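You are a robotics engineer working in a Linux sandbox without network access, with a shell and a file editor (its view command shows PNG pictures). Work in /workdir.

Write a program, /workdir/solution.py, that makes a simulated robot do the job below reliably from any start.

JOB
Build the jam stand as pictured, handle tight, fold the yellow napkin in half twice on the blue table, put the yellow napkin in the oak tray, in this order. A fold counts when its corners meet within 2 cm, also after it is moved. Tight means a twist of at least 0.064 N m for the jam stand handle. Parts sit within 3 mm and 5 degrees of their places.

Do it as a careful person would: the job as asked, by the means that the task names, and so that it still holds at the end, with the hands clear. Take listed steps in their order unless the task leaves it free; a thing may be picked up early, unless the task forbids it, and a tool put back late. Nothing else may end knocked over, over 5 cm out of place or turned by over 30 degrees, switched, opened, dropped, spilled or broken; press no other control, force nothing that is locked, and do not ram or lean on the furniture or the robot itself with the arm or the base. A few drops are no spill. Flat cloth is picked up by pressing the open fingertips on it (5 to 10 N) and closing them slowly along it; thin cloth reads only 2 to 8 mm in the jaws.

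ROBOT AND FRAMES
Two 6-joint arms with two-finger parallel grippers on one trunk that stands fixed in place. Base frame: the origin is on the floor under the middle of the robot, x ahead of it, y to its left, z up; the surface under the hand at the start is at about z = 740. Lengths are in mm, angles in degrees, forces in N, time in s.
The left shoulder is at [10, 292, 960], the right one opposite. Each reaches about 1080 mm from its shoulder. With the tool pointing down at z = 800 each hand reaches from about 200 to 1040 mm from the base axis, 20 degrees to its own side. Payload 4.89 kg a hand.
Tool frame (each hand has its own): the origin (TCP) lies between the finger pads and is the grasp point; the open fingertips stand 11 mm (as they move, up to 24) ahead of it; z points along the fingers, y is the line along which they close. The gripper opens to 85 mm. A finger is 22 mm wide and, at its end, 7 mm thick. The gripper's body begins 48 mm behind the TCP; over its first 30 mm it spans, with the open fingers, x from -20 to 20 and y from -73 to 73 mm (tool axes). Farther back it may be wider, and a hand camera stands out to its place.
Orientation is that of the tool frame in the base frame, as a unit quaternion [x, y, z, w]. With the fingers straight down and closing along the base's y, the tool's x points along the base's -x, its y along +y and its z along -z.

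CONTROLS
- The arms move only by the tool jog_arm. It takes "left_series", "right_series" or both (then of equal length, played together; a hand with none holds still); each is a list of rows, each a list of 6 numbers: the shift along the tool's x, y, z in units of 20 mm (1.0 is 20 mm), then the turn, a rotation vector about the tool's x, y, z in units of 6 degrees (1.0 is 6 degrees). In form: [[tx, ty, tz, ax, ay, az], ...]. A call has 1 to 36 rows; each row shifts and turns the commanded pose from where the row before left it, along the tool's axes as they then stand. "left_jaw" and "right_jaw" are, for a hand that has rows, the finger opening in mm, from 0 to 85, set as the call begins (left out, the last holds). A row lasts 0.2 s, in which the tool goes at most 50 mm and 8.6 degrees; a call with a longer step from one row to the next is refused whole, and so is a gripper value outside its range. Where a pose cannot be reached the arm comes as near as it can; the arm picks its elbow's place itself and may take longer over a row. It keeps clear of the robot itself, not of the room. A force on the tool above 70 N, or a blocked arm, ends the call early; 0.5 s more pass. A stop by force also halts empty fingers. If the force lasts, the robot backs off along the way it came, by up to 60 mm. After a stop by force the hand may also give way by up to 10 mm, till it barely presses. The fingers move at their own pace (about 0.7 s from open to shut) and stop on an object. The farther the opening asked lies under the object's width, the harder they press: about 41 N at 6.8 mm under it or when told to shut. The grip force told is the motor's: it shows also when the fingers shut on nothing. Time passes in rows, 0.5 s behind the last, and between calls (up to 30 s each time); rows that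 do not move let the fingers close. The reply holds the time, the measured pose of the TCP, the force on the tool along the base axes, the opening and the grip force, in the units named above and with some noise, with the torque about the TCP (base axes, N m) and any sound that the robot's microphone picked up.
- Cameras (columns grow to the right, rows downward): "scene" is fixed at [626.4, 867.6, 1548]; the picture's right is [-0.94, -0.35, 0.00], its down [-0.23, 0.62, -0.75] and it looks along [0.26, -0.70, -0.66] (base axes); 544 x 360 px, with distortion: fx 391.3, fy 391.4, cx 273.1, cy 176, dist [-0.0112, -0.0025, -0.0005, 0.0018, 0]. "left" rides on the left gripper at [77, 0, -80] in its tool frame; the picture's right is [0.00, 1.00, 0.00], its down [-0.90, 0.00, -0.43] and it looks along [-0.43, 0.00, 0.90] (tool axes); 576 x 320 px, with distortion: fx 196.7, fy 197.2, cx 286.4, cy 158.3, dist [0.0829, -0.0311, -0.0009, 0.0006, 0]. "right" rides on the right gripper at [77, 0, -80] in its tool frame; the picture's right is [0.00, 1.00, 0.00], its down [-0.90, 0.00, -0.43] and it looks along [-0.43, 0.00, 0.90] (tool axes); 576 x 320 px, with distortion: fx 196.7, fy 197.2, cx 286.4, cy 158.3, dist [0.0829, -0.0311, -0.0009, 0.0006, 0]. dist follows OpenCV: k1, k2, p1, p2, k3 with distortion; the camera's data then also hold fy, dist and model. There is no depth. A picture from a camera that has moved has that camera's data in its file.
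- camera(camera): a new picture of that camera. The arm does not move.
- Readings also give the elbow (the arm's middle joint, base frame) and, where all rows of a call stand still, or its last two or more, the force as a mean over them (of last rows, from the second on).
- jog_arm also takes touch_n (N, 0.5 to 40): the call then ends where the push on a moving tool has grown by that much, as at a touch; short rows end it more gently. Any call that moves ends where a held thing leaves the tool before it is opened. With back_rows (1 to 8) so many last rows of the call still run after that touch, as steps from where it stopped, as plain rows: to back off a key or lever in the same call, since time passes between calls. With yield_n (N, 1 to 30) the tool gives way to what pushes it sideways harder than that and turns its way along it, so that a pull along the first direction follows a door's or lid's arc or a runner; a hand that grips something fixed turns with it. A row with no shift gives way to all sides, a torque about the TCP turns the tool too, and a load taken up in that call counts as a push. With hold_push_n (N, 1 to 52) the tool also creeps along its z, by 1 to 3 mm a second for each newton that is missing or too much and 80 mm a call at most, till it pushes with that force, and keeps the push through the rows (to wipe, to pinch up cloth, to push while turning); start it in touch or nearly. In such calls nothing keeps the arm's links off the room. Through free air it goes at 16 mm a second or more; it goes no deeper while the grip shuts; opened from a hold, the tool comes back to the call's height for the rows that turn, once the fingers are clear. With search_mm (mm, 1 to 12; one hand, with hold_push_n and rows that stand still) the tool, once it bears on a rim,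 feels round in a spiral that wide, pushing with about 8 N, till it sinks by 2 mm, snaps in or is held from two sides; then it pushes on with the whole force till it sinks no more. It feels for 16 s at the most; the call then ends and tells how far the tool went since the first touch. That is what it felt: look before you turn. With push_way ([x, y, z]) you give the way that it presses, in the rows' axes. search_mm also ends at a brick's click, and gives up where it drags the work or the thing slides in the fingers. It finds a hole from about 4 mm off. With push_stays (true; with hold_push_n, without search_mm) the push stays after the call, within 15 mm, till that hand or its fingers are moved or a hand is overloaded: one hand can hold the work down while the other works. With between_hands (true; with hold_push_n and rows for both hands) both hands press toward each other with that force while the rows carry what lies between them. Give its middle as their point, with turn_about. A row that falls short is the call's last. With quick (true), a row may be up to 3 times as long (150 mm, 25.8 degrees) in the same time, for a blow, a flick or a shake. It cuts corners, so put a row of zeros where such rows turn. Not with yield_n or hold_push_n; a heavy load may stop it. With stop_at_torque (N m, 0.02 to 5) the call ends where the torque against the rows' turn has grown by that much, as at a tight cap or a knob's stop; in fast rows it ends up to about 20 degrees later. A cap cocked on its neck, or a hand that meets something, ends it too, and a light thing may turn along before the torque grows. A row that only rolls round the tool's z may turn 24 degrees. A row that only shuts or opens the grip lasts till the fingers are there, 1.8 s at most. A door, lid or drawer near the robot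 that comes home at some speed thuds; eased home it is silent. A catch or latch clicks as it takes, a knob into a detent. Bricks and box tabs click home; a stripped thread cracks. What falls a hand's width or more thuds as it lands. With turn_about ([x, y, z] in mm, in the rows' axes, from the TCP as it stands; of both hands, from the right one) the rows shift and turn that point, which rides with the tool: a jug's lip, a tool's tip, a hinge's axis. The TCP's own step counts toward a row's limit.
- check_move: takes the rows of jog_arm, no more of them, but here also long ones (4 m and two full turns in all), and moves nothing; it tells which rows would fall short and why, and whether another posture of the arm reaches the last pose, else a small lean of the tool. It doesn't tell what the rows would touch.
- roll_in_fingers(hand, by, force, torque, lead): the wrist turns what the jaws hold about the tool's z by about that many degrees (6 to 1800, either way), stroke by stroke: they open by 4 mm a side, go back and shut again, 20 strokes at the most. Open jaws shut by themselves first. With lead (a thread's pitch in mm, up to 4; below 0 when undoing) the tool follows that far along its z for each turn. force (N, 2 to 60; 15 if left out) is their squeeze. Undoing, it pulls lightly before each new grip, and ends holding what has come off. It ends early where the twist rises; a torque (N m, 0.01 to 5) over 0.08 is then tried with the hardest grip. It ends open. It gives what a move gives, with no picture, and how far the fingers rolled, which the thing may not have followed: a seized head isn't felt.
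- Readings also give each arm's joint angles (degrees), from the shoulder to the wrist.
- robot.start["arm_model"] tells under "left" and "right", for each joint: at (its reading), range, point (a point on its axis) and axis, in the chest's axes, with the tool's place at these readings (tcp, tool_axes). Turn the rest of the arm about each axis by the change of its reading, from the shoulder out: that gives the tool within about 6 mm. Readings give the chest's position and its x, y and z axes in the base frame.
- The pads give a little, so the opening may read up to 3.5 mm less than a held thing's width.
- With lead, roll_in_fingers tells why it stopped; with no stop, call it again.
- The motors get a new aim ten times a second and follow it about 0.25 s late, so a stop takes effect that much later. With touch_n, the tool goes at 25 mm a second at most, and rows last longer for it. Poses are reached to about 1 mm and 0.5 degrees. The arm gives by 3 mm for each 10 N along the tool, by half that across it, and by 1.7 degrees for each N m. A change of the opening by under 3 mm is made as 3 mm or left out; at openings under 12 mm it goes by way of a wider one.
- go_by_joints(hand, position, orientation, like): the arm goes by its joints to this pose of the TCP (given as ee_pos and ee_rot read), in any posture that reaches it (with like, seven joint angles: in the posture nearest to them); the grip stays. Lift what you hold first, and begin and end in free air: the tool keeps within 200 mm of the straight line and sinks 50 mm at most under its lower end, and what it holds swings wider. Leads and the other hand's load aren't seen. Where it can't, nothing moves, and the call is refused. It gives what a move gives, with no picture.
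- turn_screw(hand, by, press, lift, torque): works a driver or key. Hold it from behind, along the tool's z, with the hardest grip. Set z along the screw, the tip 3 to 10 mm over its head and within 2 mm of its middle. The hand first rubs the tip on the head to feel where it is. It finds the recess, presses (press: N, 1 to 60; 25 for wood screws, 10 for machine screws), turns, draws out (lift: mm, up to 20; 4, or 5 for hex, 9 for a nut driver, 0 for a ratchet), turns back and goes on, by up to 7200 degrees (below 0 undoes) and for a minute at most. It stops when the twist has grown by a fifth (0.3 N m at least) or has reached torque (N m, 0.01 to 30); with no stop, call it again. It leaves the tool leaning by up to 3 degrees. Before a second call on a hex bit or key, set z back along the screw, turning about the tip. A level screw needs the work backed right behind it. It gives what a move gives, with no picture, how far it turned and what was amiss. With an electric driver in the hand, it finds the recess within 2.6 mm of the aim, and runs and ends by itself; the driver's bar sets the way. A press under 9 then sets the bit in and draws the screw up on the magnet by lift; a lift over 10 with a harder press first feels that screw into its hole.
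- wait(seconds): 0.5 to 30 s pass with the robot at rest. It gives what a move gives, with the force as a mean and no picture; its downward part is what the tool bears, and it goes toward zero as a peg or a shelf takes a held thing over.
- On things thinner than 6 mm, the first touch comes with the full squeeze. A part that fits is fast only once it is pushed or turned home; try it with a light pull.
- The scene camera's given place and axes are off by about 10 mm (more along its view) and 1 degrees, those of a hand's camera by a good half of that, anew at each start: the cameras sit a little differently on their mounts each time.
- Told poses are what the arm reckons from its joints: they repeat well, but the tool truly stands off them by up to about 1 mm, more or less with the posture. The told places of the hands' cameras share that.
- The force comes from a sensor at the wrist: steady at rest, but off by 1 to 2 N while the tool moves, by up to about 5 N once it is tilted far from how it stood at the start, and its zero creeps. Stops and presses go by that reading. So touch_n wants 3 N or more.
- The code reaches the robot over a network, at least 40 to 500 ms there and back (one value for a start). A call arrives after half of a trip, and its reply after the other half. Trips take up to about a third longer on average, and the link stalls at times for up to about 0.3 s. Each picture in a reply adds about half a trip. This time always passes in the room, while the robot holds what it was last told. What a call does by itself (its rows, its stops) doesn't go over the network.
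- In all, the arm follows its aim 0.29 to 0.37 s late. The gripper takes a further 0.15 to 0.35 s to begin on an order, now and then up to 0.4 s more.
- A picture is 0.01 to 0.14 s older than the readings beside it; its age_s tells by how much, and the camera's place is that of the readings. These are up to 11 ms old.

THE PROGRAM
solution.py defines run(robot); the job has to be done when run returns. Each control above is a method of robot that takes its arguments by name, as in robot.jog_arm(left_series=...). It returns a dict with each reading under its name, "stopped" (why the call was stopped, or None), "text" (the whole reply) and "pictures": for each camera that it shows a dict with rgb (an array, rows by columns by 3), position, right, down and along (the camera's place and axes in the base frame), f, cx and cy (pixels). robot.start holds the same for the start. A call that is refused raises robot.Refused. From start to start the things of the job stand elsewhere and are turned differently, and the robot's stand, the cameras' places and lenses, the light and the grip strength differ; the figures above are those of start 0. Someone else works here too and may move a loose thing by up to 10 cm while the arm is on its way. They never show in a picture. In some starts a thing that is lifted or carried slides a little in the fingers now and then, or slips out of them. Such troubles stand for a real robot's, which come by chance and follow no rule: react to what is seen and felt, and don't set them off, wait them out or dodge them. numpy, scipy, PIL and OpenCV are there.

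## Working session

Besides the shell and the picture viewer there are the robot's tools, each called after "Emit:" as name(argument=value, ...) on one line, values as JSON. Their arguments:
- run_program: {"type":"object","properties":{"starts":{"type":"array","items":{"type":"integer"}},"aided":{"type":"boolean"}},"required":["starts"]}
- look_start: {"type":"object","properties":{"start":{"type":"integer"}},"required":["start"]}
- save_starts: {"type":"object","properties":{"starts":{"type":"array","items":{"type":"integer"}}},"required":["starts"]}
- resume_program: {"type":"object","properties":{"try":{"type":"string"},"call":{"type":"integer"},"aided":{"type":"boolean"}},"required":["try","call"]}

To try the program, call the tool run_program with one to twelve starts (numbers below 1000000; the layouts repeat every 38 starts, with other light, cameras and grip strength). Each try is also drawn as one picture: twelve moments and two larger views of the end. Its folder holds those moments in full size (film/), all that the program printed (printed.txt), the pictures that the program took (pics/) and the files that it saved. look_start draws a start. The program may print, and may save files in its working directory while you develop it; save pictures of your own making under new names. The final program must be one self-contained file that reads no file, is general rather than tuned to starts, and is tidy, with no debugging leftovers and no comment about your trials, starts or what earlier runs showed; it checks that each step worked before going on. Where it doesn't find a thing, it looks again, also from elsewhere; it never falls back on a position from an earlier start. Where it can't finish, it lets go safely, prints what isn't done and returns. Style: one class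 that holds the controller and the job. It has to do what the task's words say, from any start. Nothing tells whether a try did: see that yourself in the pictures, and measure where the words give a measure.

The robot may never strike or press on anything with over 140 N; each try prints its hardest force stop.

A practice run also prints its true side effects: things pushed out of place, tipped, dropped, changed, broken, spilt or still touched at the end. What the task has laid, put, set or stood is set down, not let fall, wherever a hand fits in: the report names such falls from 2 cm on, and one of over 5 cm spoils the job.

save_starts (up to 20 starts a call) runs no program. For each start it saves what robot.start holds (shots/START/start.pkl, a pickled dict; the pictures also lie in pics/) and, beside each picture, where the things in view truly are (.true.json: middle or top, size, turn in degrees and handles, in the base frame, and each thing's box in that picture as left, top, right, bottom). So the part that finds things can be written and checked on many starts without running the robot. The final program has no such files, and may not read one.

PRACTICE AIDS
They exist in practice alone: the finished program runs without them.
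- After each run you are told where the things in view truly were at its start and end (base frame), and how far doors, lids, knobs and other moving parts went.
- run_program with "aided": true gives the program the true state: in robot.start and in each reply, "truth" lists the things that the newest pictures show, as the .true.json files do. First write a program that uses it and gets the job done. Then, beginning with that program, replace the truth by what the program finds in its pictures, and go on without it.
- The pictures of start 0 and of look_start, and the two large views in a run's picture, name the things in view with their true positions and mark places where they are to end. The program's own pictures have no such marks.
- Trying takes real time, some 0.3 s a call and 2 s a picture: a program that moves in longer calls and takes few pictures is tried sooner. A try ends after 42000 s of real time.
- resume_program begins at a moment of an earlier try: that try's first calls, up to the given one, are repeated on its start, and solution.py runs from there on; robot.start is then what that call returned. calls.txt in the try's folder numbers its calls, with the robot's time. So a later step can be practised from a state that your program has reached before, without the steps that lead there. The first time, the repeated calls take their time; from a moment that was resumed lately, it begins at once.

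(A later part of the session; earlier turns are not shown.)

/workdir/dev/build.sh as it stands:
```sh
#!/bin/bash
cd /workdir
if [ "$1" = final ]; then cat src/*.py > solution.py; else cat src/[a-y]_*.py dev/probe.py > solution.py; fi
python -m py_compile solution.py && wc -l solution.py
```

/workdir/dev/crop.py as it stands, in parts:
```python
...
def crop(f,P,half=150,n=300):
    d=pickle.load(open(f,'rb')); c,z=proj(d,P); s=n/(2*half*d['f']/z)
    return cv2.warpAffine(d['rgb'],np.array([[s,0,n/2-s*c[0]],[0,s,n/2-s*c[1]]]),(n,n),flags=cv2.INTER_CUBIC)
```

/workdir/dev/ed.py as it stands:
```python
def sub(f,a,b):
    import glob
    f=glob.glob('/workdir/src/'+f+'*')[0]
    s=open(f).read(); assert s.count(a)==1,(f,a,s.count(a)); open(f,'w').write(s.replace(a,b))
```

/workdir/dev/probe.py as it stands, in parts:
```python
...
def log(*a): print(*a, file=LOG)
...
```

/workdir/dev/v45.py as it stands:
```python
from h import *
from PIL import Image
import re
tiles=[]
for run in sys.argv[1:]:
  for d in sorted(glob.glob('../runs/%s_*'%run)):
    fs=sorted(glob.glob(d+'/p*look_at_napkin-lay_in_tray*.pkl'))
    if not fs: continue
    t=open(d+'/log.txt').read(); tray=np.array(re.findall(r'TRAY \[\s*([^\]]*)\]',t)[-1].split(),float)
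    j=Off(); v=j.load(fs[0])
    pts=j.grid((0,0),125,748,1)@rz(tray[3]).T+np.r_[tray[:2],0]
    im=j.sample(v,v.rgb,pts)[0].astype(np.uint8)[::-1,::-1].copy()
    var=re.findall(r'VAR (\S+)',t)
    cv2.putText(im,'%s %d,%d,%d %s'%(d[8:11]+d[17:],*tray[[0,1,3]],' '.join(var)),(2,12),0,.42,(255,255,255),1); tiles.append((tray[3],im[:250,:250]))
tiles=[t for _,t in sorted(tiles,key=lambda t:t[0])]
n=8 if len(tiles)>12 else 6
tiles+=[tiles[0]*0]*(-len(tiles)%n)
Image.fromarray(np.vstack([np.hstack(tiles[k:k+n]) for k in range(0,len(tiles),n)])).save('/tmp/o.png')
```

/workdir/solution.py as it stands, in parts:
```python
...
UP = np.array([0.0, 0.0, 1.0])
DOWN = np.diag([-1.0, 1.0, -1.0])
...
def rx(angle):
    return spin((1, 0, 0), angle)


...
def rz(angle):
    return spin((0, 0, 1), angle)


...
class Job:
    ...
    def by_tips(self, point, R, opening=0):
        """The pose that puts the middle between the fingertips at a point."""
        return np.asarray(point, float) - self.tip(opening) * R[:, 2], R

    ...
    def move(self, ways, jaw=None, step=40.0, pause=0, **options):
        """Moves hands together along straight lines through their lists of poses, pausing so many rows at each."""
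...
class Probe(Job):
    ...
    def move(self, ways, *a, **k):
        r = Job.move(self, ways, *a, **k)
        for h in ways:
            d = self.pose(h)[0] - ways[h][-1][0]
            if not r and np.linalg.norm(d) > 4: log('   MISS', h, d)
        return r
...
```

Emit:
run_program(starts=[3007,3011,2019,2023,5,9,43,47,81,85,119,123])

```text
start 3007: the program ran to its end; ended at 170 s after 80 calls; force stops 0; side effects: none; picture: runs/040_start3007/film.png
truly, at the start (base frame, mm): jam stand base middle [687.0, -299.0, 755.0], turned -86.0 degrees; marmalade pot middle [802.0, -210.0, 770.0], turned -85.0 degrees; jam pot lid middle [884.0, -252.0, 754.0], turned -100.0 degrees; raspberry jam pot middle [806.0, -311.0, 770.0], turned -87.0 degrees; jam pot lid middle [926.0, -402.0, 754.0], turned -114.0 degrees; jam spoon middle [739.0, -436.0, 804.0], turned -93.0 degrees; jam spoon middle [790.0, -438.0, 804.0], turned -93.0 degrees; jam stand handle middle [1002.0, -214.0, 751.0], turned -139.0 degrees; yellow napkin middle [835.0, 25.0, 741.0], its own corners [[637.0, 177.0, 741.0], [679.0, -172.0, 741.0], [1034.0, -129.0, 741.0], [991.0, 221.0, 741.0]], 99% lying open; blue table top [960.0, 20.0, 740.0], turned -90.0 degrees; napkin tray top [890.0, 406.0, 745.0], turned -66.0 degrees; spoon block middle [765.0, -437.0, 751.0], turned -93.0 degrees
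truly, at the end (base frame, mm): jam stand base middle [687.0, -299.0, 755.0], turned -86.0 degrees; marmalade pot middle [802.0, -210.0, 770.0], turned -85.0 degrees; jam pot lid middle [884.0, -252.0, 754.0], turned -100.0 degrees; raspberry jam pot middle [806.0, -311.0, 770.0], turned -87.0 degrees; jam pot lid middle [926.0, -402.0, 754.0], turned -114.0 degrees; jam spoon middle [739.0, -436.0, 804.0], turned -93.0 degrees; jam spoon middle [790.0, -438.0, 804.0], turned -93.0 degrees; jam stand handle middle [1002.0, -214.0, 751.0], turned -139.0 degrees; yellow napkin middle [883.0, 411.0, 748.0], its own corners [[935.0, 520.0, 746.0], [936.0, 518.0, 747.0], [936.0, 517.0, 748.0], [934.0, 521.0, 746.0]], 26% lying open; blue table top [960.0, 20.0, 740.0], turned -90.0 degrees; napkin tray top [890.0, 406.0, 745.0], turned -66.0 degrees; oak tray middle [890.0, 406.0, 757.0], turned -66.0 degrees; toast rack middle [1210.0, 520.0, 800.0], turned -78.0 degrees; spoon block middle [765.0, -437.0, 751.0], turned -93.0 degrees
The jam stand is built, and the napkin lies folded in the tray.

start 3011: the program ran to its end; ended at 161 s after 80 calls; force stops 0; side effects: none; picture: runs/040_start3011/film.png
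truly, at the start (base frame, mm): jam stand base middle [688.0, -317.0, 755.0], turned -90.0 degrees; marmalade pot middle [800.0, -236.0, 770.0], turned -76.0 degrees; jam pot lid middle [909.0, -254.0, 754.0], turned -107.0 degrees; raspberry jam pot middle [785.0, -315.0, 770.0], turned -88.0 degrees; jam pot lid middle [960.0, -398.0, 754.0], turned -76.0 degrees; jam spoon middle [840.0, -456.0, 804.0], turned -66.0 degrees; jam spoon middle [887.0, -434.0, 804.0], turned -66.0 degrees; jam stand handle middle [999.0, -230.0, 751.0], turned 164.0 degrees; yellow napkin middle [835.0, 25.0, 741.0], its own corners [[637.0, 177.0, 741.0], [679.0, -172.0, 741.0], [1034.0, -129.0, 741.0], [991.0, 221.0, 741.0]], 99% lying open; blue table top [960.0, 20.0, 740.0], turned -90.0 degrees; napkin tray top [879.0, 431.0, 745.0], turned -68.0 degrees; spoon block middle [863.0, -445.0, 751.0], turned -66.0 degrees
truly, at the end (base frame, mm): jam stand base middle [688.0, -317.0, 755.0], turned -90.0 degrees; marmalade pot middle [800.0, -236.0, 770.0], turned -76.0 degrees; jam pot lid middle [909.0, -254.0, 754.0], turned -107.0 degrees; raspberry jam pot middle [785.0, -315.0, 770.0], turned -88.0 degrees; jam pot lid middle [960.0, -398.0, 754.0], turned -76.0 degrees; jam spoon middle [840.0, -456.0, 804.0], turned -66.0 degrees; jam spoon middle [887.0, -434.0, 804.0], turned -66.0 degrees; jam stand handle middle [999.0, -230.0, 751.0], turned 164.0 degrees; yellow napkin middle [876.0, 435.0, 747.0], its own corners [[932.0, 545.0, 746.0], [926.0, 542.0, 748.0], [925.0, 543.0, 749.0], [931.0, 545.0, 746.0]], 26% lying open; blue table top [960.0, 20.0, 740.0], turned -90.0 degrees; napkin tray top [879.0, 431.0, 745.0], turned -68.0 degrees; oak tray middle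 [879.0, 431.0, 757.0], turned -68.0 degrees; toast rack middle [1210.0, 520.0, 800.0], turned -78.0 degrees; spoon block middle [863.0, -445.0, 751.0], turned -66.0 degrees
The jam stand is built, and the napkin lies folded in the tray.

start 2019: the program ran to its end; ended at 178 s after 80 calls; force stops 0; side effects: none; picture: runs/040_start2019/film.png
truly, at the start (base frame, mm): jam stand base middle [687.0, -299.0, 755.0], turned -86.0 degrees; marmalade pot middle [802.0, -210.0, 770.0], turned -85.0 degrees; jam pot lid middle [884.0, -252.0, 754.0], turned -100.0 degrees; raspberry jam pot middle [806.0, -311.0, 770.0], turned -87.0 degrees; jam pot lid middle [926.0, -402.0, 754.0], turned -114.0 degrees; jam spoon middle [739.0, -436.0, 804.0], turned -93.0 degrees; jam spoon middle [790.0, -438.0, 804.0], turned -93.0 degrees; jam stand handle middle [1002.0, -214.0, 751.0], turned -139.0 degrees; yellow napkin middle [835.0, 25.0, 741.0], its own corners [[637.0, 177.0, 741.0], [679.0, -172.0, 741.0], [1034.0, -129.0, 741.0], [991.0, 221.0, 741.0]], 99% lying open; blue table top [960.0, 20.0, 740.0], turned -90.0 degrees; napkin tray top [890.0, 406.0, 745.0], turned -66.0 degrees; spoon block middle [765.0, -437.0, 751.0], turned -93.0 degrees; oak tray middle [890.0, 406.0, 757.0], turned -66.0 degrees
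truly, at the end (base frame, mm): jam stand base middle [687.0, -299.0, 755.0], turned -86.0 degrees; marmalade pot middle [802.0, -210.0, 770.0], turned -85.0 degrees; jam pot lid middle [884.0, -252.0, 754.0], turned -100.0 degrees; raspberry jam pot middle [806.0, -311.0, 770.0], turned -87.0 degrees; jam pot lid middle [926.0, -402.0, 754.0], turned -114.0 degrees; jam spoon middle [739.0, -436.0, 804.0], turned -93.0 degrees; jam spoon middle [790.0, -438.0, 804.0], turned -93.0 degrees; jam stand handle middle [1002.0, -214.0, 751.0], turned -139.0 degrees; yellow napkin middle [881.0, 411.0, 747.0], its own corners [[935.0, 521.0, 746.0], [935.0, 519.0, 747.0], [933.0, 518.0, 748.0], [933.0, 522.0, 746.0]], 26% lying open; blue table top [960.0, 20.0, 740.0], turned -90.0 degrees; napkin tray top [890.0, 406.0, 745.0], turned -66.0 degrees; oak tray middle [890.0, 406.0, 757.0], turned -66.0 degrees; toast rack middle [1210.0, 520.0, 800.0], turned -78.0 degrees; spoon block middle [765.0, -437.0, 751.0], turned -93.0 degrees
The jam stand is built, and the napkin lies folded in the tray.

start 2023: the program ran to its end; ended at 169 s after 80 calls; force stops 0; side effects: none; picture: runs/040_start2023/film.png
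truly, at the start (base frame, mm): jam stand base middle [688.0, -317.0, 755.0], turned -90.0 degrees; marmalade pot middle [800.0, -236.0, 770.0], turned -76.0 degrees; jam pot lid middle [909.0, -254.0, 754.0], turned -107.0 degrees; raspberry jam pot middle [785.0, -315.0, 770.0], turned -88.0 degrees; jam pot lid middle [960.0, -398.0, 754.0], turned -76.0 degrees; jam spoon middle [840.0, -456.0, 804.0], turned -66.0 degrees; jam spoon middle [887.0, -434.0, 804.0], turned -66.0 degrees; jam stand handle middle [999.0, -230.0, 751.0], turned 164.0 degrees; yellow napkin middle [835.0, 25.0, 741.0], its own corners [[637.0, 177.0, 741.0], [679.0, -172.0, 741.0], [1034.0, -129.0, 741.0], [991.0, 221.0, 741.0]], 99% lying open; blue table top [960.0, 20.0, 740.0], turned -90.0 degrees; napkin tray top [879.0, 431.0, 745.0], turned -68.0 degrees; spoon block middle [863.0, -445.0, 751.0], turned -66.0 degrees; oak tray middle [879.0, 431.0, 757.0], turned -68.0 degrees
truly, at the end (base frame, mm): jam stand base middle [688.0, -317.0, 755.0], turned -90.0 degrees; marmalade pot middle [800.0, -236.0, 770.0], turned -76.0 degrees; jam pot lid middle [909.0, -254.0, 754.0], turned -107.0 degrees; raspberry jam pot middle [785.0, -315.0, 770.0], turned -88.0 degrees; jam pot lid middle [960.0, -398.0, 754.0], turned -76.0 degrees; jam spoon middle [840.0, -456.0, 804.0], turned -66.0 degrees; jam spoon middle [887.0, -434.0, 804.0], turned -66.0 degrees; jam stand handle middle [999.0, -230.0, 751.0], turned 164.0 degrees; yellow napkin middle [873.0, 435.0, 749.0], its own corners [[925.0, 544.0, 747.0], [926.0, 543.0, 748.0], [925.0, 543.0, 748.0], [925.0, 546.0, 746.0]], 25% lying open; blue table top [960.0, 20.0, 740.0], turned -90.0 degrees; napkin tray top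 [879.0, 431.0, 745.0], turned -68.0 degrees; oak tray middle [879.0, 431.0, 757.0], turned -68.0 degrees; toast rack middle [1210.0, 520.0, 800.0], turned -78.0 degrees; spoon block middle [863.0, -445.0, 751.0], turned -66.0 degrees
The jam stand is built, and the napkin lies folded in the tray.

start 5: the program ran to its end; ended at 184 s after 80 calls; force stops 0; side effects: none; picture: runs/040_start5/film.png
truly, at the start (base frame, mm): jam stand base middle [687.0, -299.0, 755.0], turned -86.0 degrees; marmalade pot middle [802.0, -210.0, 770.0], turned -85.0 degrees; jam pot lid middle [884.0, -252.0, 754.0], turned -100.0 degrees; raspberry jam pot middle [806.0, -311.0, 770.0], turned -87.0 degrees; jam pot lid middle [926.0, -402.0, 754.0], turned -114.0 degrees; jam spoon middle [739.0, -436.0, 804.0], turned -93.0 degrees; jam spoon middle [790.0, -438.0, 804.0], turned -93.0 degrees; jam stand handle middle [1002.0, -214.0, 751.0], turned -139.0 degrees; yellow napkin middle [835.0, 25.0, 741.0], its own corners [[637.0, 177.0, 741.0], [679.0, -172.0, 741.0], [1034.0, -129.0, 741.0], [991.0, 221.0, 741.0]], 99% lying open; blue table top [960.0, 20.0, 740.0], turned -90.0 degrees; napkin tray top [890.0, 406.0, 745.0], turned -66.0 degrees; spoon block middle [765.0, -437.0, 751.0], turned -93.0 degrees
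truly, at the end (base frame, mm): jam stand base middle [687.0, -299.0, 755.0], turned -86.0 degrees; marmalade pot middle [802.0, -210.0, 770.0], turned -85.0 degrees; jam pot lid middle [884.0, -252.0, 754.0], turned -100.0 degrees; raspberry jam pot middle [806.0, -311.0, 770.0], turned -87.0 degrees; jam pot lid middle [926.0, -402.0, 754.0], turned -114.0 degrees; jam spoon middle [739.0, -436.0, 804.0], turned -93.0 degrees; jam spoon middle [790.0, -438.0, 804.0], turned -93.0 degrees; jam stand handle middle [1002.0, -214.0, 751.0], turned -139.0 degrees; yellow napkin middle [886.0, 412.0, 747.0], its own corners [[939.0, 523.0, 747.0], [933.0, 520.0, 748.0], [932.0, 521.0, 748.0], [938.0, 523.0, 746.0]], 26% lying open; blue table top [960.0, 20.0, 740.0], turned -90.0 degrees; napkin tray top [890.0, 406.0, 745.0], turned -66.0 degrees; oak tray middle [890.0, 406.0, 757.0], turned -66.0 degrees; toast rack middle [1210.0, 520.0, 800.0], turned -78.0 degrees; spoon block middle [765.0, -437.0, 751.0], turned -93.0 degrees
The jam stand is built, and the napkin lies folded in the tray.

start 9: the program ran to its end; ended at 160 s after 80 calls; force stops 0; side effects: none; picture: runs/040_start9/film.png
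truly, at the start (base frame, mm): jam stand base middle [688.0, -317.0, 755.0], turned -90.0 degrees; marmalade pot middle [800.0, -236.0, 770.0], turned -76.0 degrees; jam pot lid middle [909.0, -254.0, 754.0], turned -107.0 degrees; raspberry jam pot middle [785.0, -315.0, 770.0], turned -88.0 degrees; jam pot lid middle [960.0, -398.0, 754.0], turned -76.0 degrees; jam spoon middle [840.0, -456.0, 804.0], turned -66.0 degrees; jam spoon middle [887.0, -434.0, 804.0], turned -66.0 degrees; jam stand handle middle [999.0, -230.0, 751.0], turned 164.0 degrees; yellow napkin middle [835.0, 25.0, 741.0], its own corners [[637.0, 177.0, 741.0], [679.0, -172.0, 741.0], [1034.0, -129.0, 741.0], [991.0, 221.0, 741.0]], 99% lying open; blue table top [960.0, 20.0, 740.0], turned -90.0 degrees; napkin tray top [879.0, 431.0, 745.0], turned -68.0 degrees; oak tray middle [879.0, 431.0, 757.0], turned -68.0 degrees
truly, at the end (base frame, mm): jam stand base middle [688.0, -317.0, 755.0], turned -90.0 degrees; marmalade pot middle [800.0, -236.0, 770.0], turned -76.0 degrees; jam pot lid middle [909.0, -254.0, 754.0], turned -107.0 degrees; raspberry jam pot middle [785.0, -315.0, 770.0], turned -88.0 degrees; jam pot lid middle [960.0, -398.0, 754.0], turned -76.0 degrees; jam spoon middle [840.0, -456.0, 804.0], turned -66.0 degrees; jam spoon middle [887.0, -434.0, 804.0], turned -66.0 degrees; jam stand handle middle [999.0, -230.0, 751.0], turned 164.0 degrees; yellow napkin middle [876.0, 438.0, 747.0], its own corners [[932.0, 547.0, 747.0], [928.0, 544.0, 748.0], [927.0, 544.0, 749.0], [932.0, 548.0, 746.0]], 26% lying open; blue table top [960.0, 20.0, 740.0], turned -90.0 degrees; napkin tray top [879.0, 431.0, 745.0], turned -68.0 degrees; oak tray middle [879.0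, 431.0, 757.0], turned -68.0 degrees; toast rack middle [1210.0, 520.0, 800.0], turned -78.0 degrees; spoon block middle [863.0, -445.0, 751.0], turned -66.0 degrees
The jam stand is built, and the napkin lies folded in the tray.

start 43: the program ran to its end; ended at 146 s after 80 calls; force stops 0; side effects: none; picture: runs/040_start43/film.png
truly, at the start (base frame, mm): jam stand base middle [687.0, -299.0, 755.0], turned -86.0 degrees; marmalade pot middle [802.0, -210.0, 770.0], turned -85.0 degrees; jam pot lid middle [884.0, -252.0, 754.0], turned -100.0 degrees; raspberry jam pot middle [806.0, -311.0, 770.0], turned -87.0 degrees; jam pot lid middle [926.0, -402.0, 754.0], turned -114.0 degrees; jam spoon middle [739.0, -436.0, 804.0], turned -93.0 degrees; jam spoon middle [790.0, -438.0, 804.0], turned -93.0 degrees; jam stand handle middle [1002.0, -214.0, 751.0], turned -139.0 degrees; yellow napkin middle [835.0, 25.0, 741.0], its own corners [[637.0, 177.0, 741.0], [679.0, -172.0, 741.0], [1034.0, -129.0, 741.0], [991.0, 221.0, 741.0]], 99% lying open; blue table top [960.0, 20.0, 740.0], turned -90.0 degrees; napkin tray top [890.0, 406.0, 745.0], turned -66.0 degrees; spoon block middle [765.0, -437.0, 751.0], turned -93.0 degrees
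truly, at the end (base frame, mm): jam stand base middle [687.0, -299.0, 755.0], turned -86.0 degrees; marmalade pot middle [802.0, -210.0, 770.0], turned -85.0 degrees; jam pot lid middle [884.0, -252.0, 754.0], turned -100.0 degrees; raspberry jam pot middle [806.0, -311.0, 770.0], turned -87.0 degrees; jam pot lid middle [926.0, -402.0, 754.0], turned -114.0 degrees; jam spoon middle [739.0, -436.0, 804.0], turned -93.0 degrees; jam spoon middle [790.0, -438.0, 804.0], turned -93.0 degrees; jam stand handle middle [1002.0, -214.0, 751.0], turned -139.0 degrees; yellow napkin middle [884.0, 409.0, 747.0], its own corners [[936.0, 520.0, 746.0], [937.0, 515.0, 747.0], [936.0, 515.0, 748.0], [935.0, 521.0, 746.0]], 26% lying open; blue table top [960.0, 20.0, 740.0], turned -90.0 degrees; napkin tray top [890.0, 406.0, 745.0], turned -66.0 degrees; oak tray middle [890.0, 406.0, 757.0], turned -66.0 degrees; toast rack middle [1210.0, 520.0, 800.0], turned -78.0 degrees; spoon block middle [765.0, -437.0, 751.0], turned -93.0 degrees
The jam stand is built, and the napkin lies folded in the tray.

start 47: the program ran to its end; ended at 158 s after 80 calls; force stops 0; side effects: none; picture: runs/040_start47/film.png
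truly, at the start (base frame, mm): jam stand base middle [688.0, -317.0, 755.0], turned -90.0 degrees; marmalade pot middle [800.0, -236.0, 770.0], turned -76.0 degrees; jam pot lid middle [909.0, -254.0, 754.0], turned -107.0 degrees; raspberry jam pot middle [785.0, -315.0, 770.0], turned -88.0 degrees; jam pot lid middle [960.0, -398.0, 754.0], turned -76.0 degrees; jam spoon middle [840.0, -456.0, 804.0], turned -66.0 degrees; jam spoon middle [887.0, -434.0, 804.0], turned -66.0 degrees; jam stand handle middle [999.0, -230.0, 751.0], turned 164.0 degrees; yellow napkin middle [835.0, 25.0, 741.0], its own corners [[637.0, 177.0, 741.0], [679.0, -172.0, 741.0], [1034.0, -129.0, 741.0], [991.0, 221.0, 741.0]], 99% lying open; blue table top [960.0, 20.0, 740.0], turned -90.0 degrees; napkin tray top [879.0, 431.0, 745.0], turned -68.0 degrees
truly, at the end (base frame, mm): jam stand base middle [688.0, -317.0, 755.0], turned -90.0 degrees; marmalade pot middle [800.0, -236.0, 770.0], turned -76.0 degrees; jam pot lid middle [909.0, -254.0, 754.0], turned -107.0 degrees; raspberry jam pot middle [785.0, -315.0, 770.0], turned -88.0 degrees; jam pot lid middle [960.0, -398.0, 754.0], turned -76.0 degrees; jam spoon middle [840.0, -456.0, 804.0], turned -66.0 degrees; jam spoon middle [887.0, -434.0, 804.0], turned -66.0 degrees; jam stand handle middle [999.0, -230.0, 751.0], turned 164.0 degrees; yellow napkin middle [872.0, 438.0, 748.0], its own corners [[929.0, 546.0, 746.0], [929.0, 543.0, 748.0], [930.0, 543.0, 748.0], [928.0, 547.0, 746.0]], 26% lying open; blue table top [960.0, 20.0, 740.0], turned -90.0 degrees; napkin tray top [879.0, 431.0, 745.0], turned -68.0 degrees; oak tray middle [879.0, 431.0, 757.0], turned -68.0 degrees; toast rack middle [1210.0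, 520.0, 800.0], turned -78.0 degrees; spoon block middle [863.0, -445.0, 751.0], turned -66.0 degrees
The jam stand is built, and the napkin lies folded in the tray.

start 81: the program ran to its end; ended at 157 s after 80 calls; force stops 0; side effects: none; picture: runs/040_start81/film.png
truly, at the start (base frame, mm): jam stand base middle [687.0, -299.0, 755.0], turned -86.0 degrees; marmalade pot middle [802.0, -210.0, 770.0], turned -85.0 degrees; jam pot lid middle [884.0, -252.0, 754.0], turned -100.0 degrees; raspberry jam pot middle [806.0, -311.0, 770.0], turned -87.0 degrees; jam pot lid middle [926.0, -402.0, 754.0], turned -114.0 degrees; jam spoon middle [739.0, -436.0, 804.0], turned -93.0 degrees; jam spoon middle [790.0, -438.0, 804.0], turned -93.0 degrees; jam stand handle middle [1002.0, -214.0, 751.0], turned -139.0 degrees; yellow napkin middle [835.0, 25.0, 741.0], its own corners [[637.0, 177.0, 741.0], [679.0, -172.0, 741.0], [1034.0, -129.0, 741.0], [991.0, 221.0, 741.0]], 99% lying open; blue table top [960.0, 20.0, 740.0], turned -90.0 degrees; napkin tray top [890.0, 406.0, 745.0], turned -66.0 degrees; spoon block middle [765.0, -437.0, 751.0], turned -93.0 degrees
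truly, at the end (base frame, mm): jam stand base middle [687.0, -299.0, 755.0], turned -86.0 degrees; marmalade pot middle [802.0, -210.0, 770.0], turned -85.0 degrees; jam pot lid middle [884.0, -252.0, 754.0], turned -100.0 degrees; raspberry jam pot middle [806.0, -311.0, 770.0], turned -87.0 degrees; jam pot lid middle [926.0, -402.0, 754.0], turned -114.0 degrees; jam spoon middle [739.0, -436.0, 804.0], turned -93.0 degrees; jam spoon middle [790.0, -438.0, 804.0], turned -93.0 degrees; jam stand handle middle [1002.0, -214.0, 751.0], turned -139.0 degrees; yellow napkin middle [885.0, 407.0, 747.0], its own corners [[939.0, 516.0, 746.0], [931.0, 516.0, 747.0], [932.0, 516.0, 749.0], [937.0, 518.0, 746.0]], 26% lying open; blue table top [960.0, 20.0, 740.0], turned -90.0 degrees; napkin tray top [890.0, 406.0, 745.0], turned -66.0 degrees; oak tray middle [890.0, 406.0, 757.0], turned -66.0 degrees; toast rack middle [1210.0, 520.0, 800.0], turned -78.0 degrees; spoon block middle [765.0, -437.0, 751.0], turned -93.0 degrees
The jam stand is built, and the napkin lies folded in the tray.

start 85: the program ran to its end; ended at 146 s after 80 calls; force stops 0; side effects: none; picture: runs/040_start85/film.png
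truly, at the start (base frame, mm): jam stand base middle [688.0, -317.0, 755.0], turned -90.0 degrees; marmalade pot middle [800.0, -236.0, 770.0], turned -76.0 degrees; jam pot lid middle [909.0, -254.0, 754.0], turned -107.0 degrees; raspberry jam pot middle [785.0, -315.0, 770.0], turned -88.0 degrees; jam pot lid middle [960.0, -398.0, 754.0], turned -76.0 degrees; jam spoon middle [840.0, -456.0, 804.0], turned -66.0 degrees; jam spoon middle [887.0, -434.0, 804.0], turned -66.0 degrees; jam stand handle middle [999.0, -230.0, 751.0], turned 164.0 degrees; yellow napkin middle [835.0, 25.0, 741.0], its own corners [[637.0, 177.0, 741.0], [679.0, -172.0, 741.0], [1034.0, -129.0, 741.0], [991.0, 221.0, 741.0]], 99% lying open; blue table top [960.0, 20.0, 740.0], turned -90.0 degrees; napkin tray top [879.0, 431.0, 745.0], turned -68.0 degrees; spoon block middle [863.0, -445.0, 751.0], turned -66.0 degrees
truly, at the end (base frame, mm): jam stand base middle [688.0, -317.0, 755.0], turned -90.0 degrees; marmalade pot middle [800.0, -236.0, 770.0], turned -76.0 degrees; jam pot lid middle [909.0, -254.0, 754.0], turned -107.0 degrees; raspberry jam pot middle [785.0, -315.0, 770.0], turned -88.0 degrees; jam pot lid middle [960.0, -398.0, 754.0], turned -76.0 degrees; jam spoon middle [840.0, -456.0, 804.0], turned -66.0 degrees; jam spoon middle [887.0, -434.0, 804.0], turned -66.0 degrees; jam stand handle middle [999.0, -230.0, 751.0], turned 164.0 degrees; yellow napkin middle [878.0, 434.0, 747.0], its own corners [[931.0, 544.0, 747.0], [927.0, 542.0, 748.0], [927.0, 542.0, 749.0], [931.0, 544.0, 746.0]], 26% lying open; blue table top [960.0, 20.0, 740.0], turned -90.0 degrees; napkin tray top [879.0, 431.0, 745.0], turned -68.0 degrees; oak tray middle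 [879.0, 431.0, 757.0], turned -68.0 degrees; toast rack middle [1210.0, 520.0, 800.0], turned -78.0 degrees; spoon block middle [863.0, -445.0, 751.0], turned -66.0 degrees
The jam stand is built, and the napkin lies folded in the tray.

start 119: the program ran to its end; ended at 160 s after 80 calls; force stops 0; side effects: none; picture: runs/040_start119/film.png
truly, at the start (base frame, mm): jam stand base middle [687.0, -299.0, 755.0], turned -86.0 degrees; marmalade pot middle [802.0, -210.0, 770.0], turned -85.0 degrees; jam pot lid middle [884.0, -252.0, 754.0], turned -100.0 degrees; raspberry jam pot middle [806.0, -311.0, 770.0], turned -87.0 degrees; jam pot lid middle [926.0, -402.0, 754.0], turned -114.0 degrees; jam spoon middle [739.0, -436.0, 804.0], turned -93.0 degrees; jam spoon middle [790.0, -438.0, 804.0], turned -93.0 degrees; jam stand handle middle [1002.0, -214.0, 751.0], turned -139.0 degrees; yellow napkin middle [835.0, 25.0, 741.0], its own corners [[637.0, 177.0, 741.0], [679.0, -172.0, 741.0], [1034.0, -129.0, 741.0], [991.0, 221.0, 741.0]], 99% lying open; blue table top [960.0, 20.0, 740.0], turned -90.0 degrees; napkin tray top [890.0, 406.0, 745.0], turned -66.0 degrees; spoon block middle [765.0, -437.0, 751.0], turned -93.0 degrees
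truly, at the end (base frame, mm): jam stand base middle [687.0, -299.0, 755.0], turned -86.0 degrees; marmalade pot middle [802.0, -210.0, 770.0], turned -85.0 degrees; jam pot lid middle [884.0, -252.0, 754.0], turned -100.0 degrees; raspberry jam pot middle [806.0, -311.0, 770.0], turned -87.0 degrees; jam pot lid middle [926.0, -402.0, 754.0], turned -114.0 degrees; jam spoon middle [739.0, -436.0, 804.0], turned -93.0 degrees; jam spoon middle [790.0, -438.0, 804.0], turned -93.0 degrees; jam stand handle middle [1002.0, -214.0, 751.0], turned -139.0 degrees; yellow napkin middle [887.0, 412.0, 748.0], its own corners [[940.0, 522.0, 746.0], [934.0, 521.0, 747.0], [934.0, 522.0, 748.0], [938.0, 522.0, 746.0]], 26% lying open; blue table top [960.0, 20.0, 740.0], turned -90.0 degrees; napkin tray top [890.0, 406.0, 745.0], turned -66.0 degrees; oak tray middle [890.0, 406.0, 757.0], turned -66.0 degrees; toast rack middle [1210.0, 520.0, 800.0], turned -78.0 degrees; spoon block middle [765.0, -437.0, 751.0], turned -93.0 degrees
The jam stand is built, and the napkin lies folded in the tray.

start 123: the program ran to its end; ended at 149 s after 80 calls; force stops 0; side effects: none; picture: runs/040_start123/film.png
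truly, at the start (base frame, mm): jam stand base middle [688.0, -317.0, 755.0], turned -90.0 degrees; marmalade pot middle [800.0, -236.0, 770.0], turned -76.0 degrees; jam pot lid middle [909.0, -254.0, 754.0], turned -107.0 degrees; raspberry jam pot middle [785.0, -315.0, 770.0], turned -88.0 degrees; jam pot lid middle [960.0, -398.0, 754.0], turned -76.0 degrees; jam spoon middle [840.0, -456.0, 804.0], turned -66.0 degrees; jam spoon middle [887.0, -434.0, 804.0], turned -66.0 degrees; jam stand handle middle [999.0, -230.0, 751.0], turned 164.0 degrees; yellow napkin middle [835.0, 25.0, 741.0], its own corners [[637.0, 177.0, 741.0], [679.0, -172.0, 741.0], [1034.0, -129.0, 741.0], [991.0, 221.0, 741.0]], 99% lying open; blue table top [960.0, 20.0, 740.0], turned -90.0 degrees; napkin tray top [879.0, 431.0, 745.0], turned -68.0 degrees; spoon block middle [863.0, -445.0, 751.0], turned -66.0 degrees
truly, at the end (base frame, mm): jam stand base middle [688.0, -317.0, 755.0], turned -90.0 degrees; marmalade pot middle [800.0, -236.0, 770.0], turned -76.0 degrees; jam pot lid middle [909.0, -254.0, 754.0], turned -107.0 degrees; raspberry jam pot middle [785.0, -315.0, 770.0], turned -88.0 degrees; jam pot lid middle [960.0, -398.0, 754.0], turned -76.0 degrees; jam spoon middle [840.0, -456.0, 804.0], turned -66.0 degrees; jam spoon middle [887.0, -434.0, 804.0], turned -66.0 degrees; jam stand handle middle [999.0, -230.0, 751.0], turned 164.0 degrees; yellow napkin middle [875.0, 439.0, 747.0], its own corners [[931.0, 548.0, 747.0], [927.0, 546.0, 748.0], [926.0, 546.0, 748.0], [931.0, 549.0, 746.0]], 26% lying open; blue table top [960.0, 20.0, 740.0], turned -90.0 degrees; napkin tray top [879.0, 431.0, 745.0], turned -68.0 degrees; oak tray middle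 [879.0, 431.0, 757.0], turned -68.0 degrees; toast rack middle [1210.0, 520.0, 800.0], turned -78.0 degrees; spoon block middle [863.0, -445.0, 751.0], turned -66.0 degrees
The jam stand is built, and the napkin lies folded in the tray.
```

```bash
cd /workdir/dev; python v45.py 040; cp /tmp/o.png /tmp/o1.png; python - <<'E'
from PIL import Image, ImageDraw
import numpy as np,glob,re
rows={}
for d in sorted(glob.glob('../runs/040_*')):
    var=re.findall(r'VAR (\S+)',open(d+'/log.txt').read())[0]; print(d,var)
    ims=[Image.open(f).crop((160,0,420,150)).resize((312,180),Image.BICUBIC) for f in sorted(glob.glob(d+'/s_*.png'))[:3]]
    ImageDraw.Draw(ims[0]).text((3,3),d[17:]+' '+var,fill=(255,0,0))
    rows[var,d]=np.hstack([np.array(i) for i in ims])
r=[rows[k] for k in sorted(rows)]
Image.fromarray(np.vstack([np.hstack(r[k:k+2]) for k in range(0,12,2)])).save('/tmp/o2.png')
E
```

```text
../runs/040_start119 68,40
../runs/040_start123 88,0
../runs/040_start2019 88,0
../runs/040_start2023 68,40
../runs/040_start3007 68,40
../runs/040_start3011 85,40
../runs/040_start43 88,0
../runs/040_start47 68,40
../runs/040_start5 85,40
../runs/040_start81 85,40
../runs/040_start85 85,40
../runs/040_start9 88,0
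```

View /tmp/o1.png

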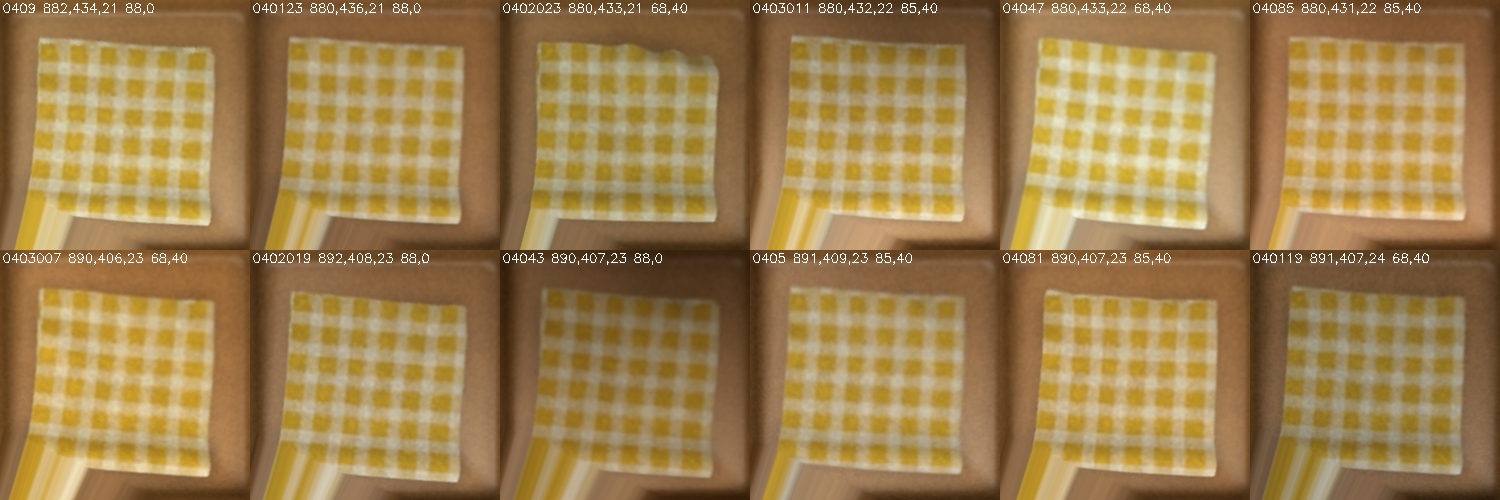

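View /tmp/o2.png

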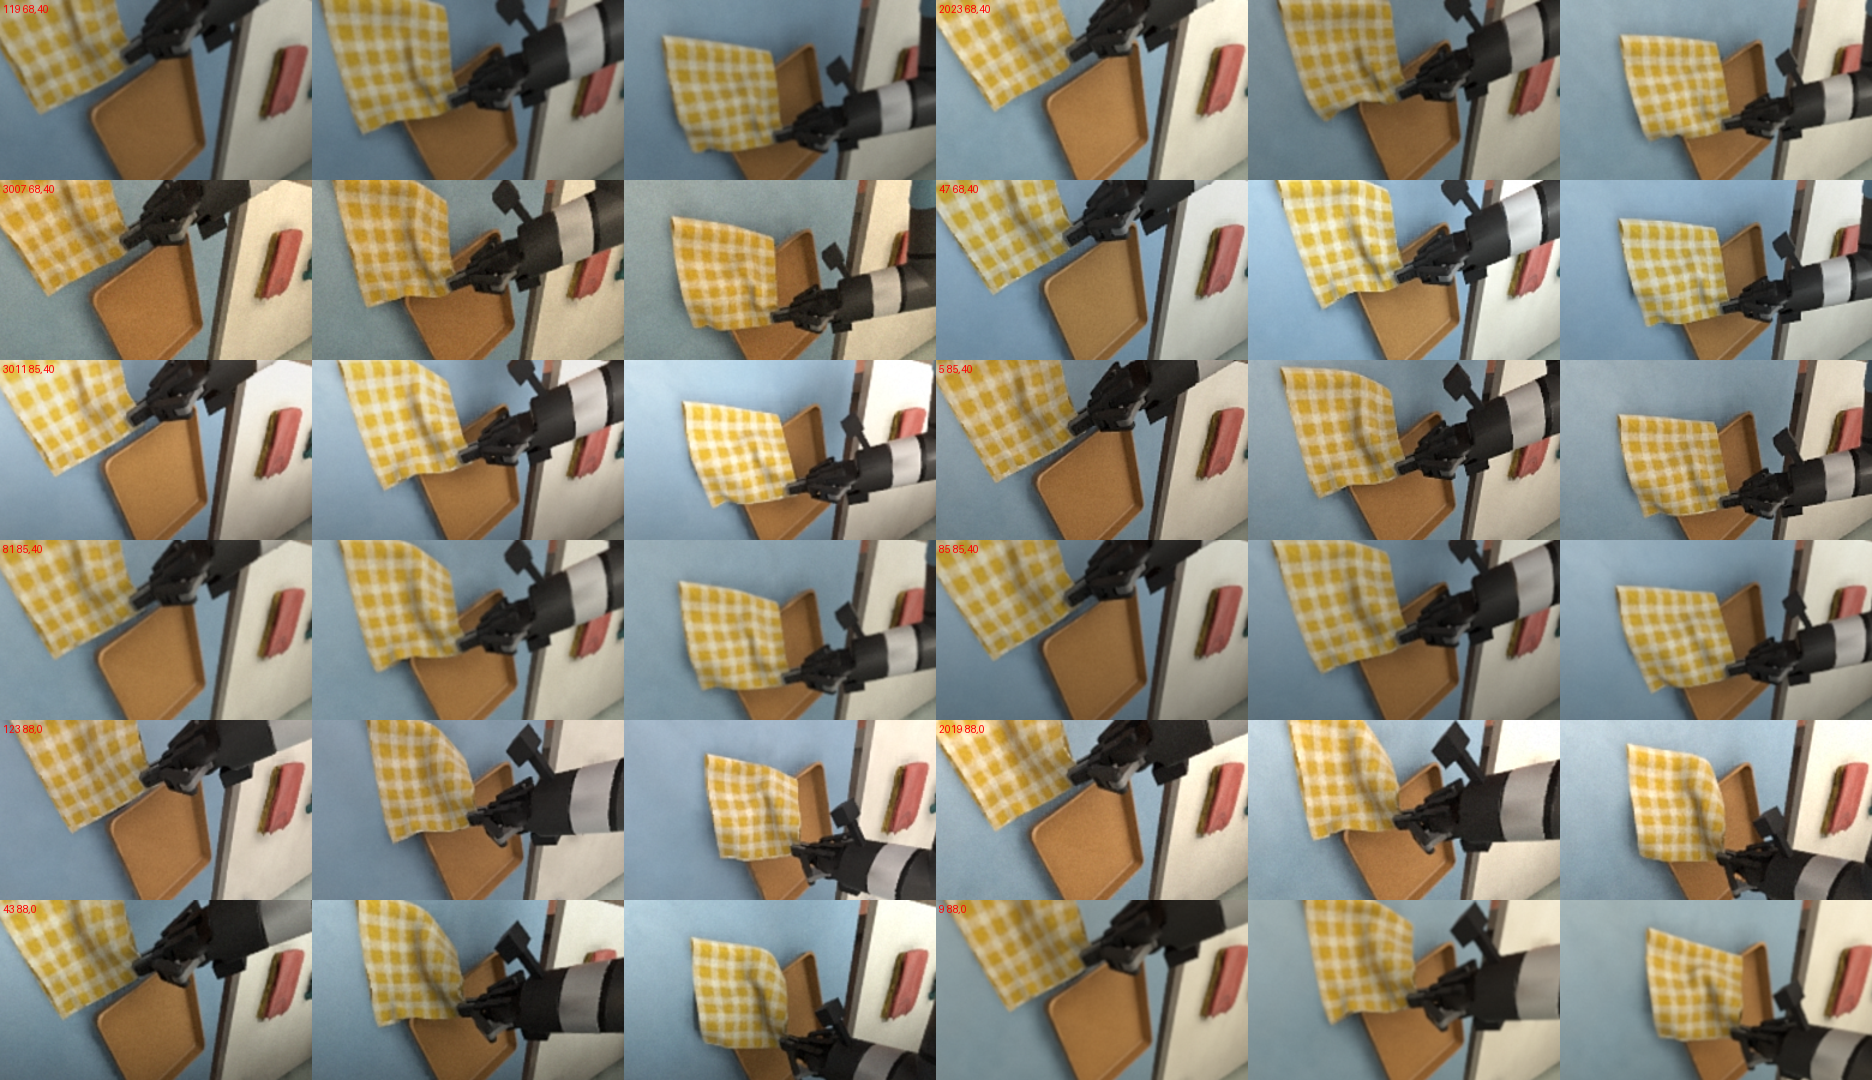

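```bash
cd /workdir/dev; cat > e63.py <<'E'
from ed import sub
sub('f_', '''        self.move({'left': [self.by_tips(corner - back * way_in + height * UP, R)
                            for back, height in ((170, 66), (90, 30), (0, 8))]}, step=15)
''', '''        stops = (170, 85, rz(yaw) @ rx(-40) @ DOWN), (90, 30, R), (0, 8, R)
        self.move({'left': [self.by_tips(corner - back * way_in + z * UP, S) for back, z, S in stops]}, step=15)
''')
sub('f_', '''        """Takes all four corners together, draws the napkin over the rim and lays it out in the tray."""
''', '''        """Takes all four corners together, draws the napkin over the rim and lays it out in the tray.

        The fingers point along the leading hem until that is over the rim, so that it hangs high and stays flat.
        """
''')
E
python e63.py; cd ..; rm -rf ctr; dev/build.sh final; awk 'length>120' solution.py | wc -l; python -m pyflakes solution.py 2>&1 | head; tail -22 solution.py; cp -r src /tmp/src_041
```

```text
1333 solution.py
0
python3.13: No module named pyflakes
        self.move({'right': self.park('right')})
        self.napkin = self.look_at_napkin('left', tray, TABLE + 8)
        if apart(self.napkin.centre, tray) > 50 or self.napkin.size.max() > 240:
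            raise self.Hitch('the napkin does not lie folded inside the tray')
        self.move({'left': self.park('left')})

    # ---- The whole job ----

    def do(self):
        steps = {'building the jam stand': self.build_stand, 'the first fold': self.fold_once,
                 'the second fold': self.fold_again, 'laying the napkin in the tray': self.lay_in_tray}
        for done, step in enumerate(steps.values()):
            try:
                step()
            except self.Hitch as hitch:
                self.recover()
                print(f'Not done: {", ".join(list(steps)[done:])} ({hitch}).')
                return
        print('The jam stand is built, and the napkin lies folded in the tray.')

def run(robot):
    Job(robot).do()
```

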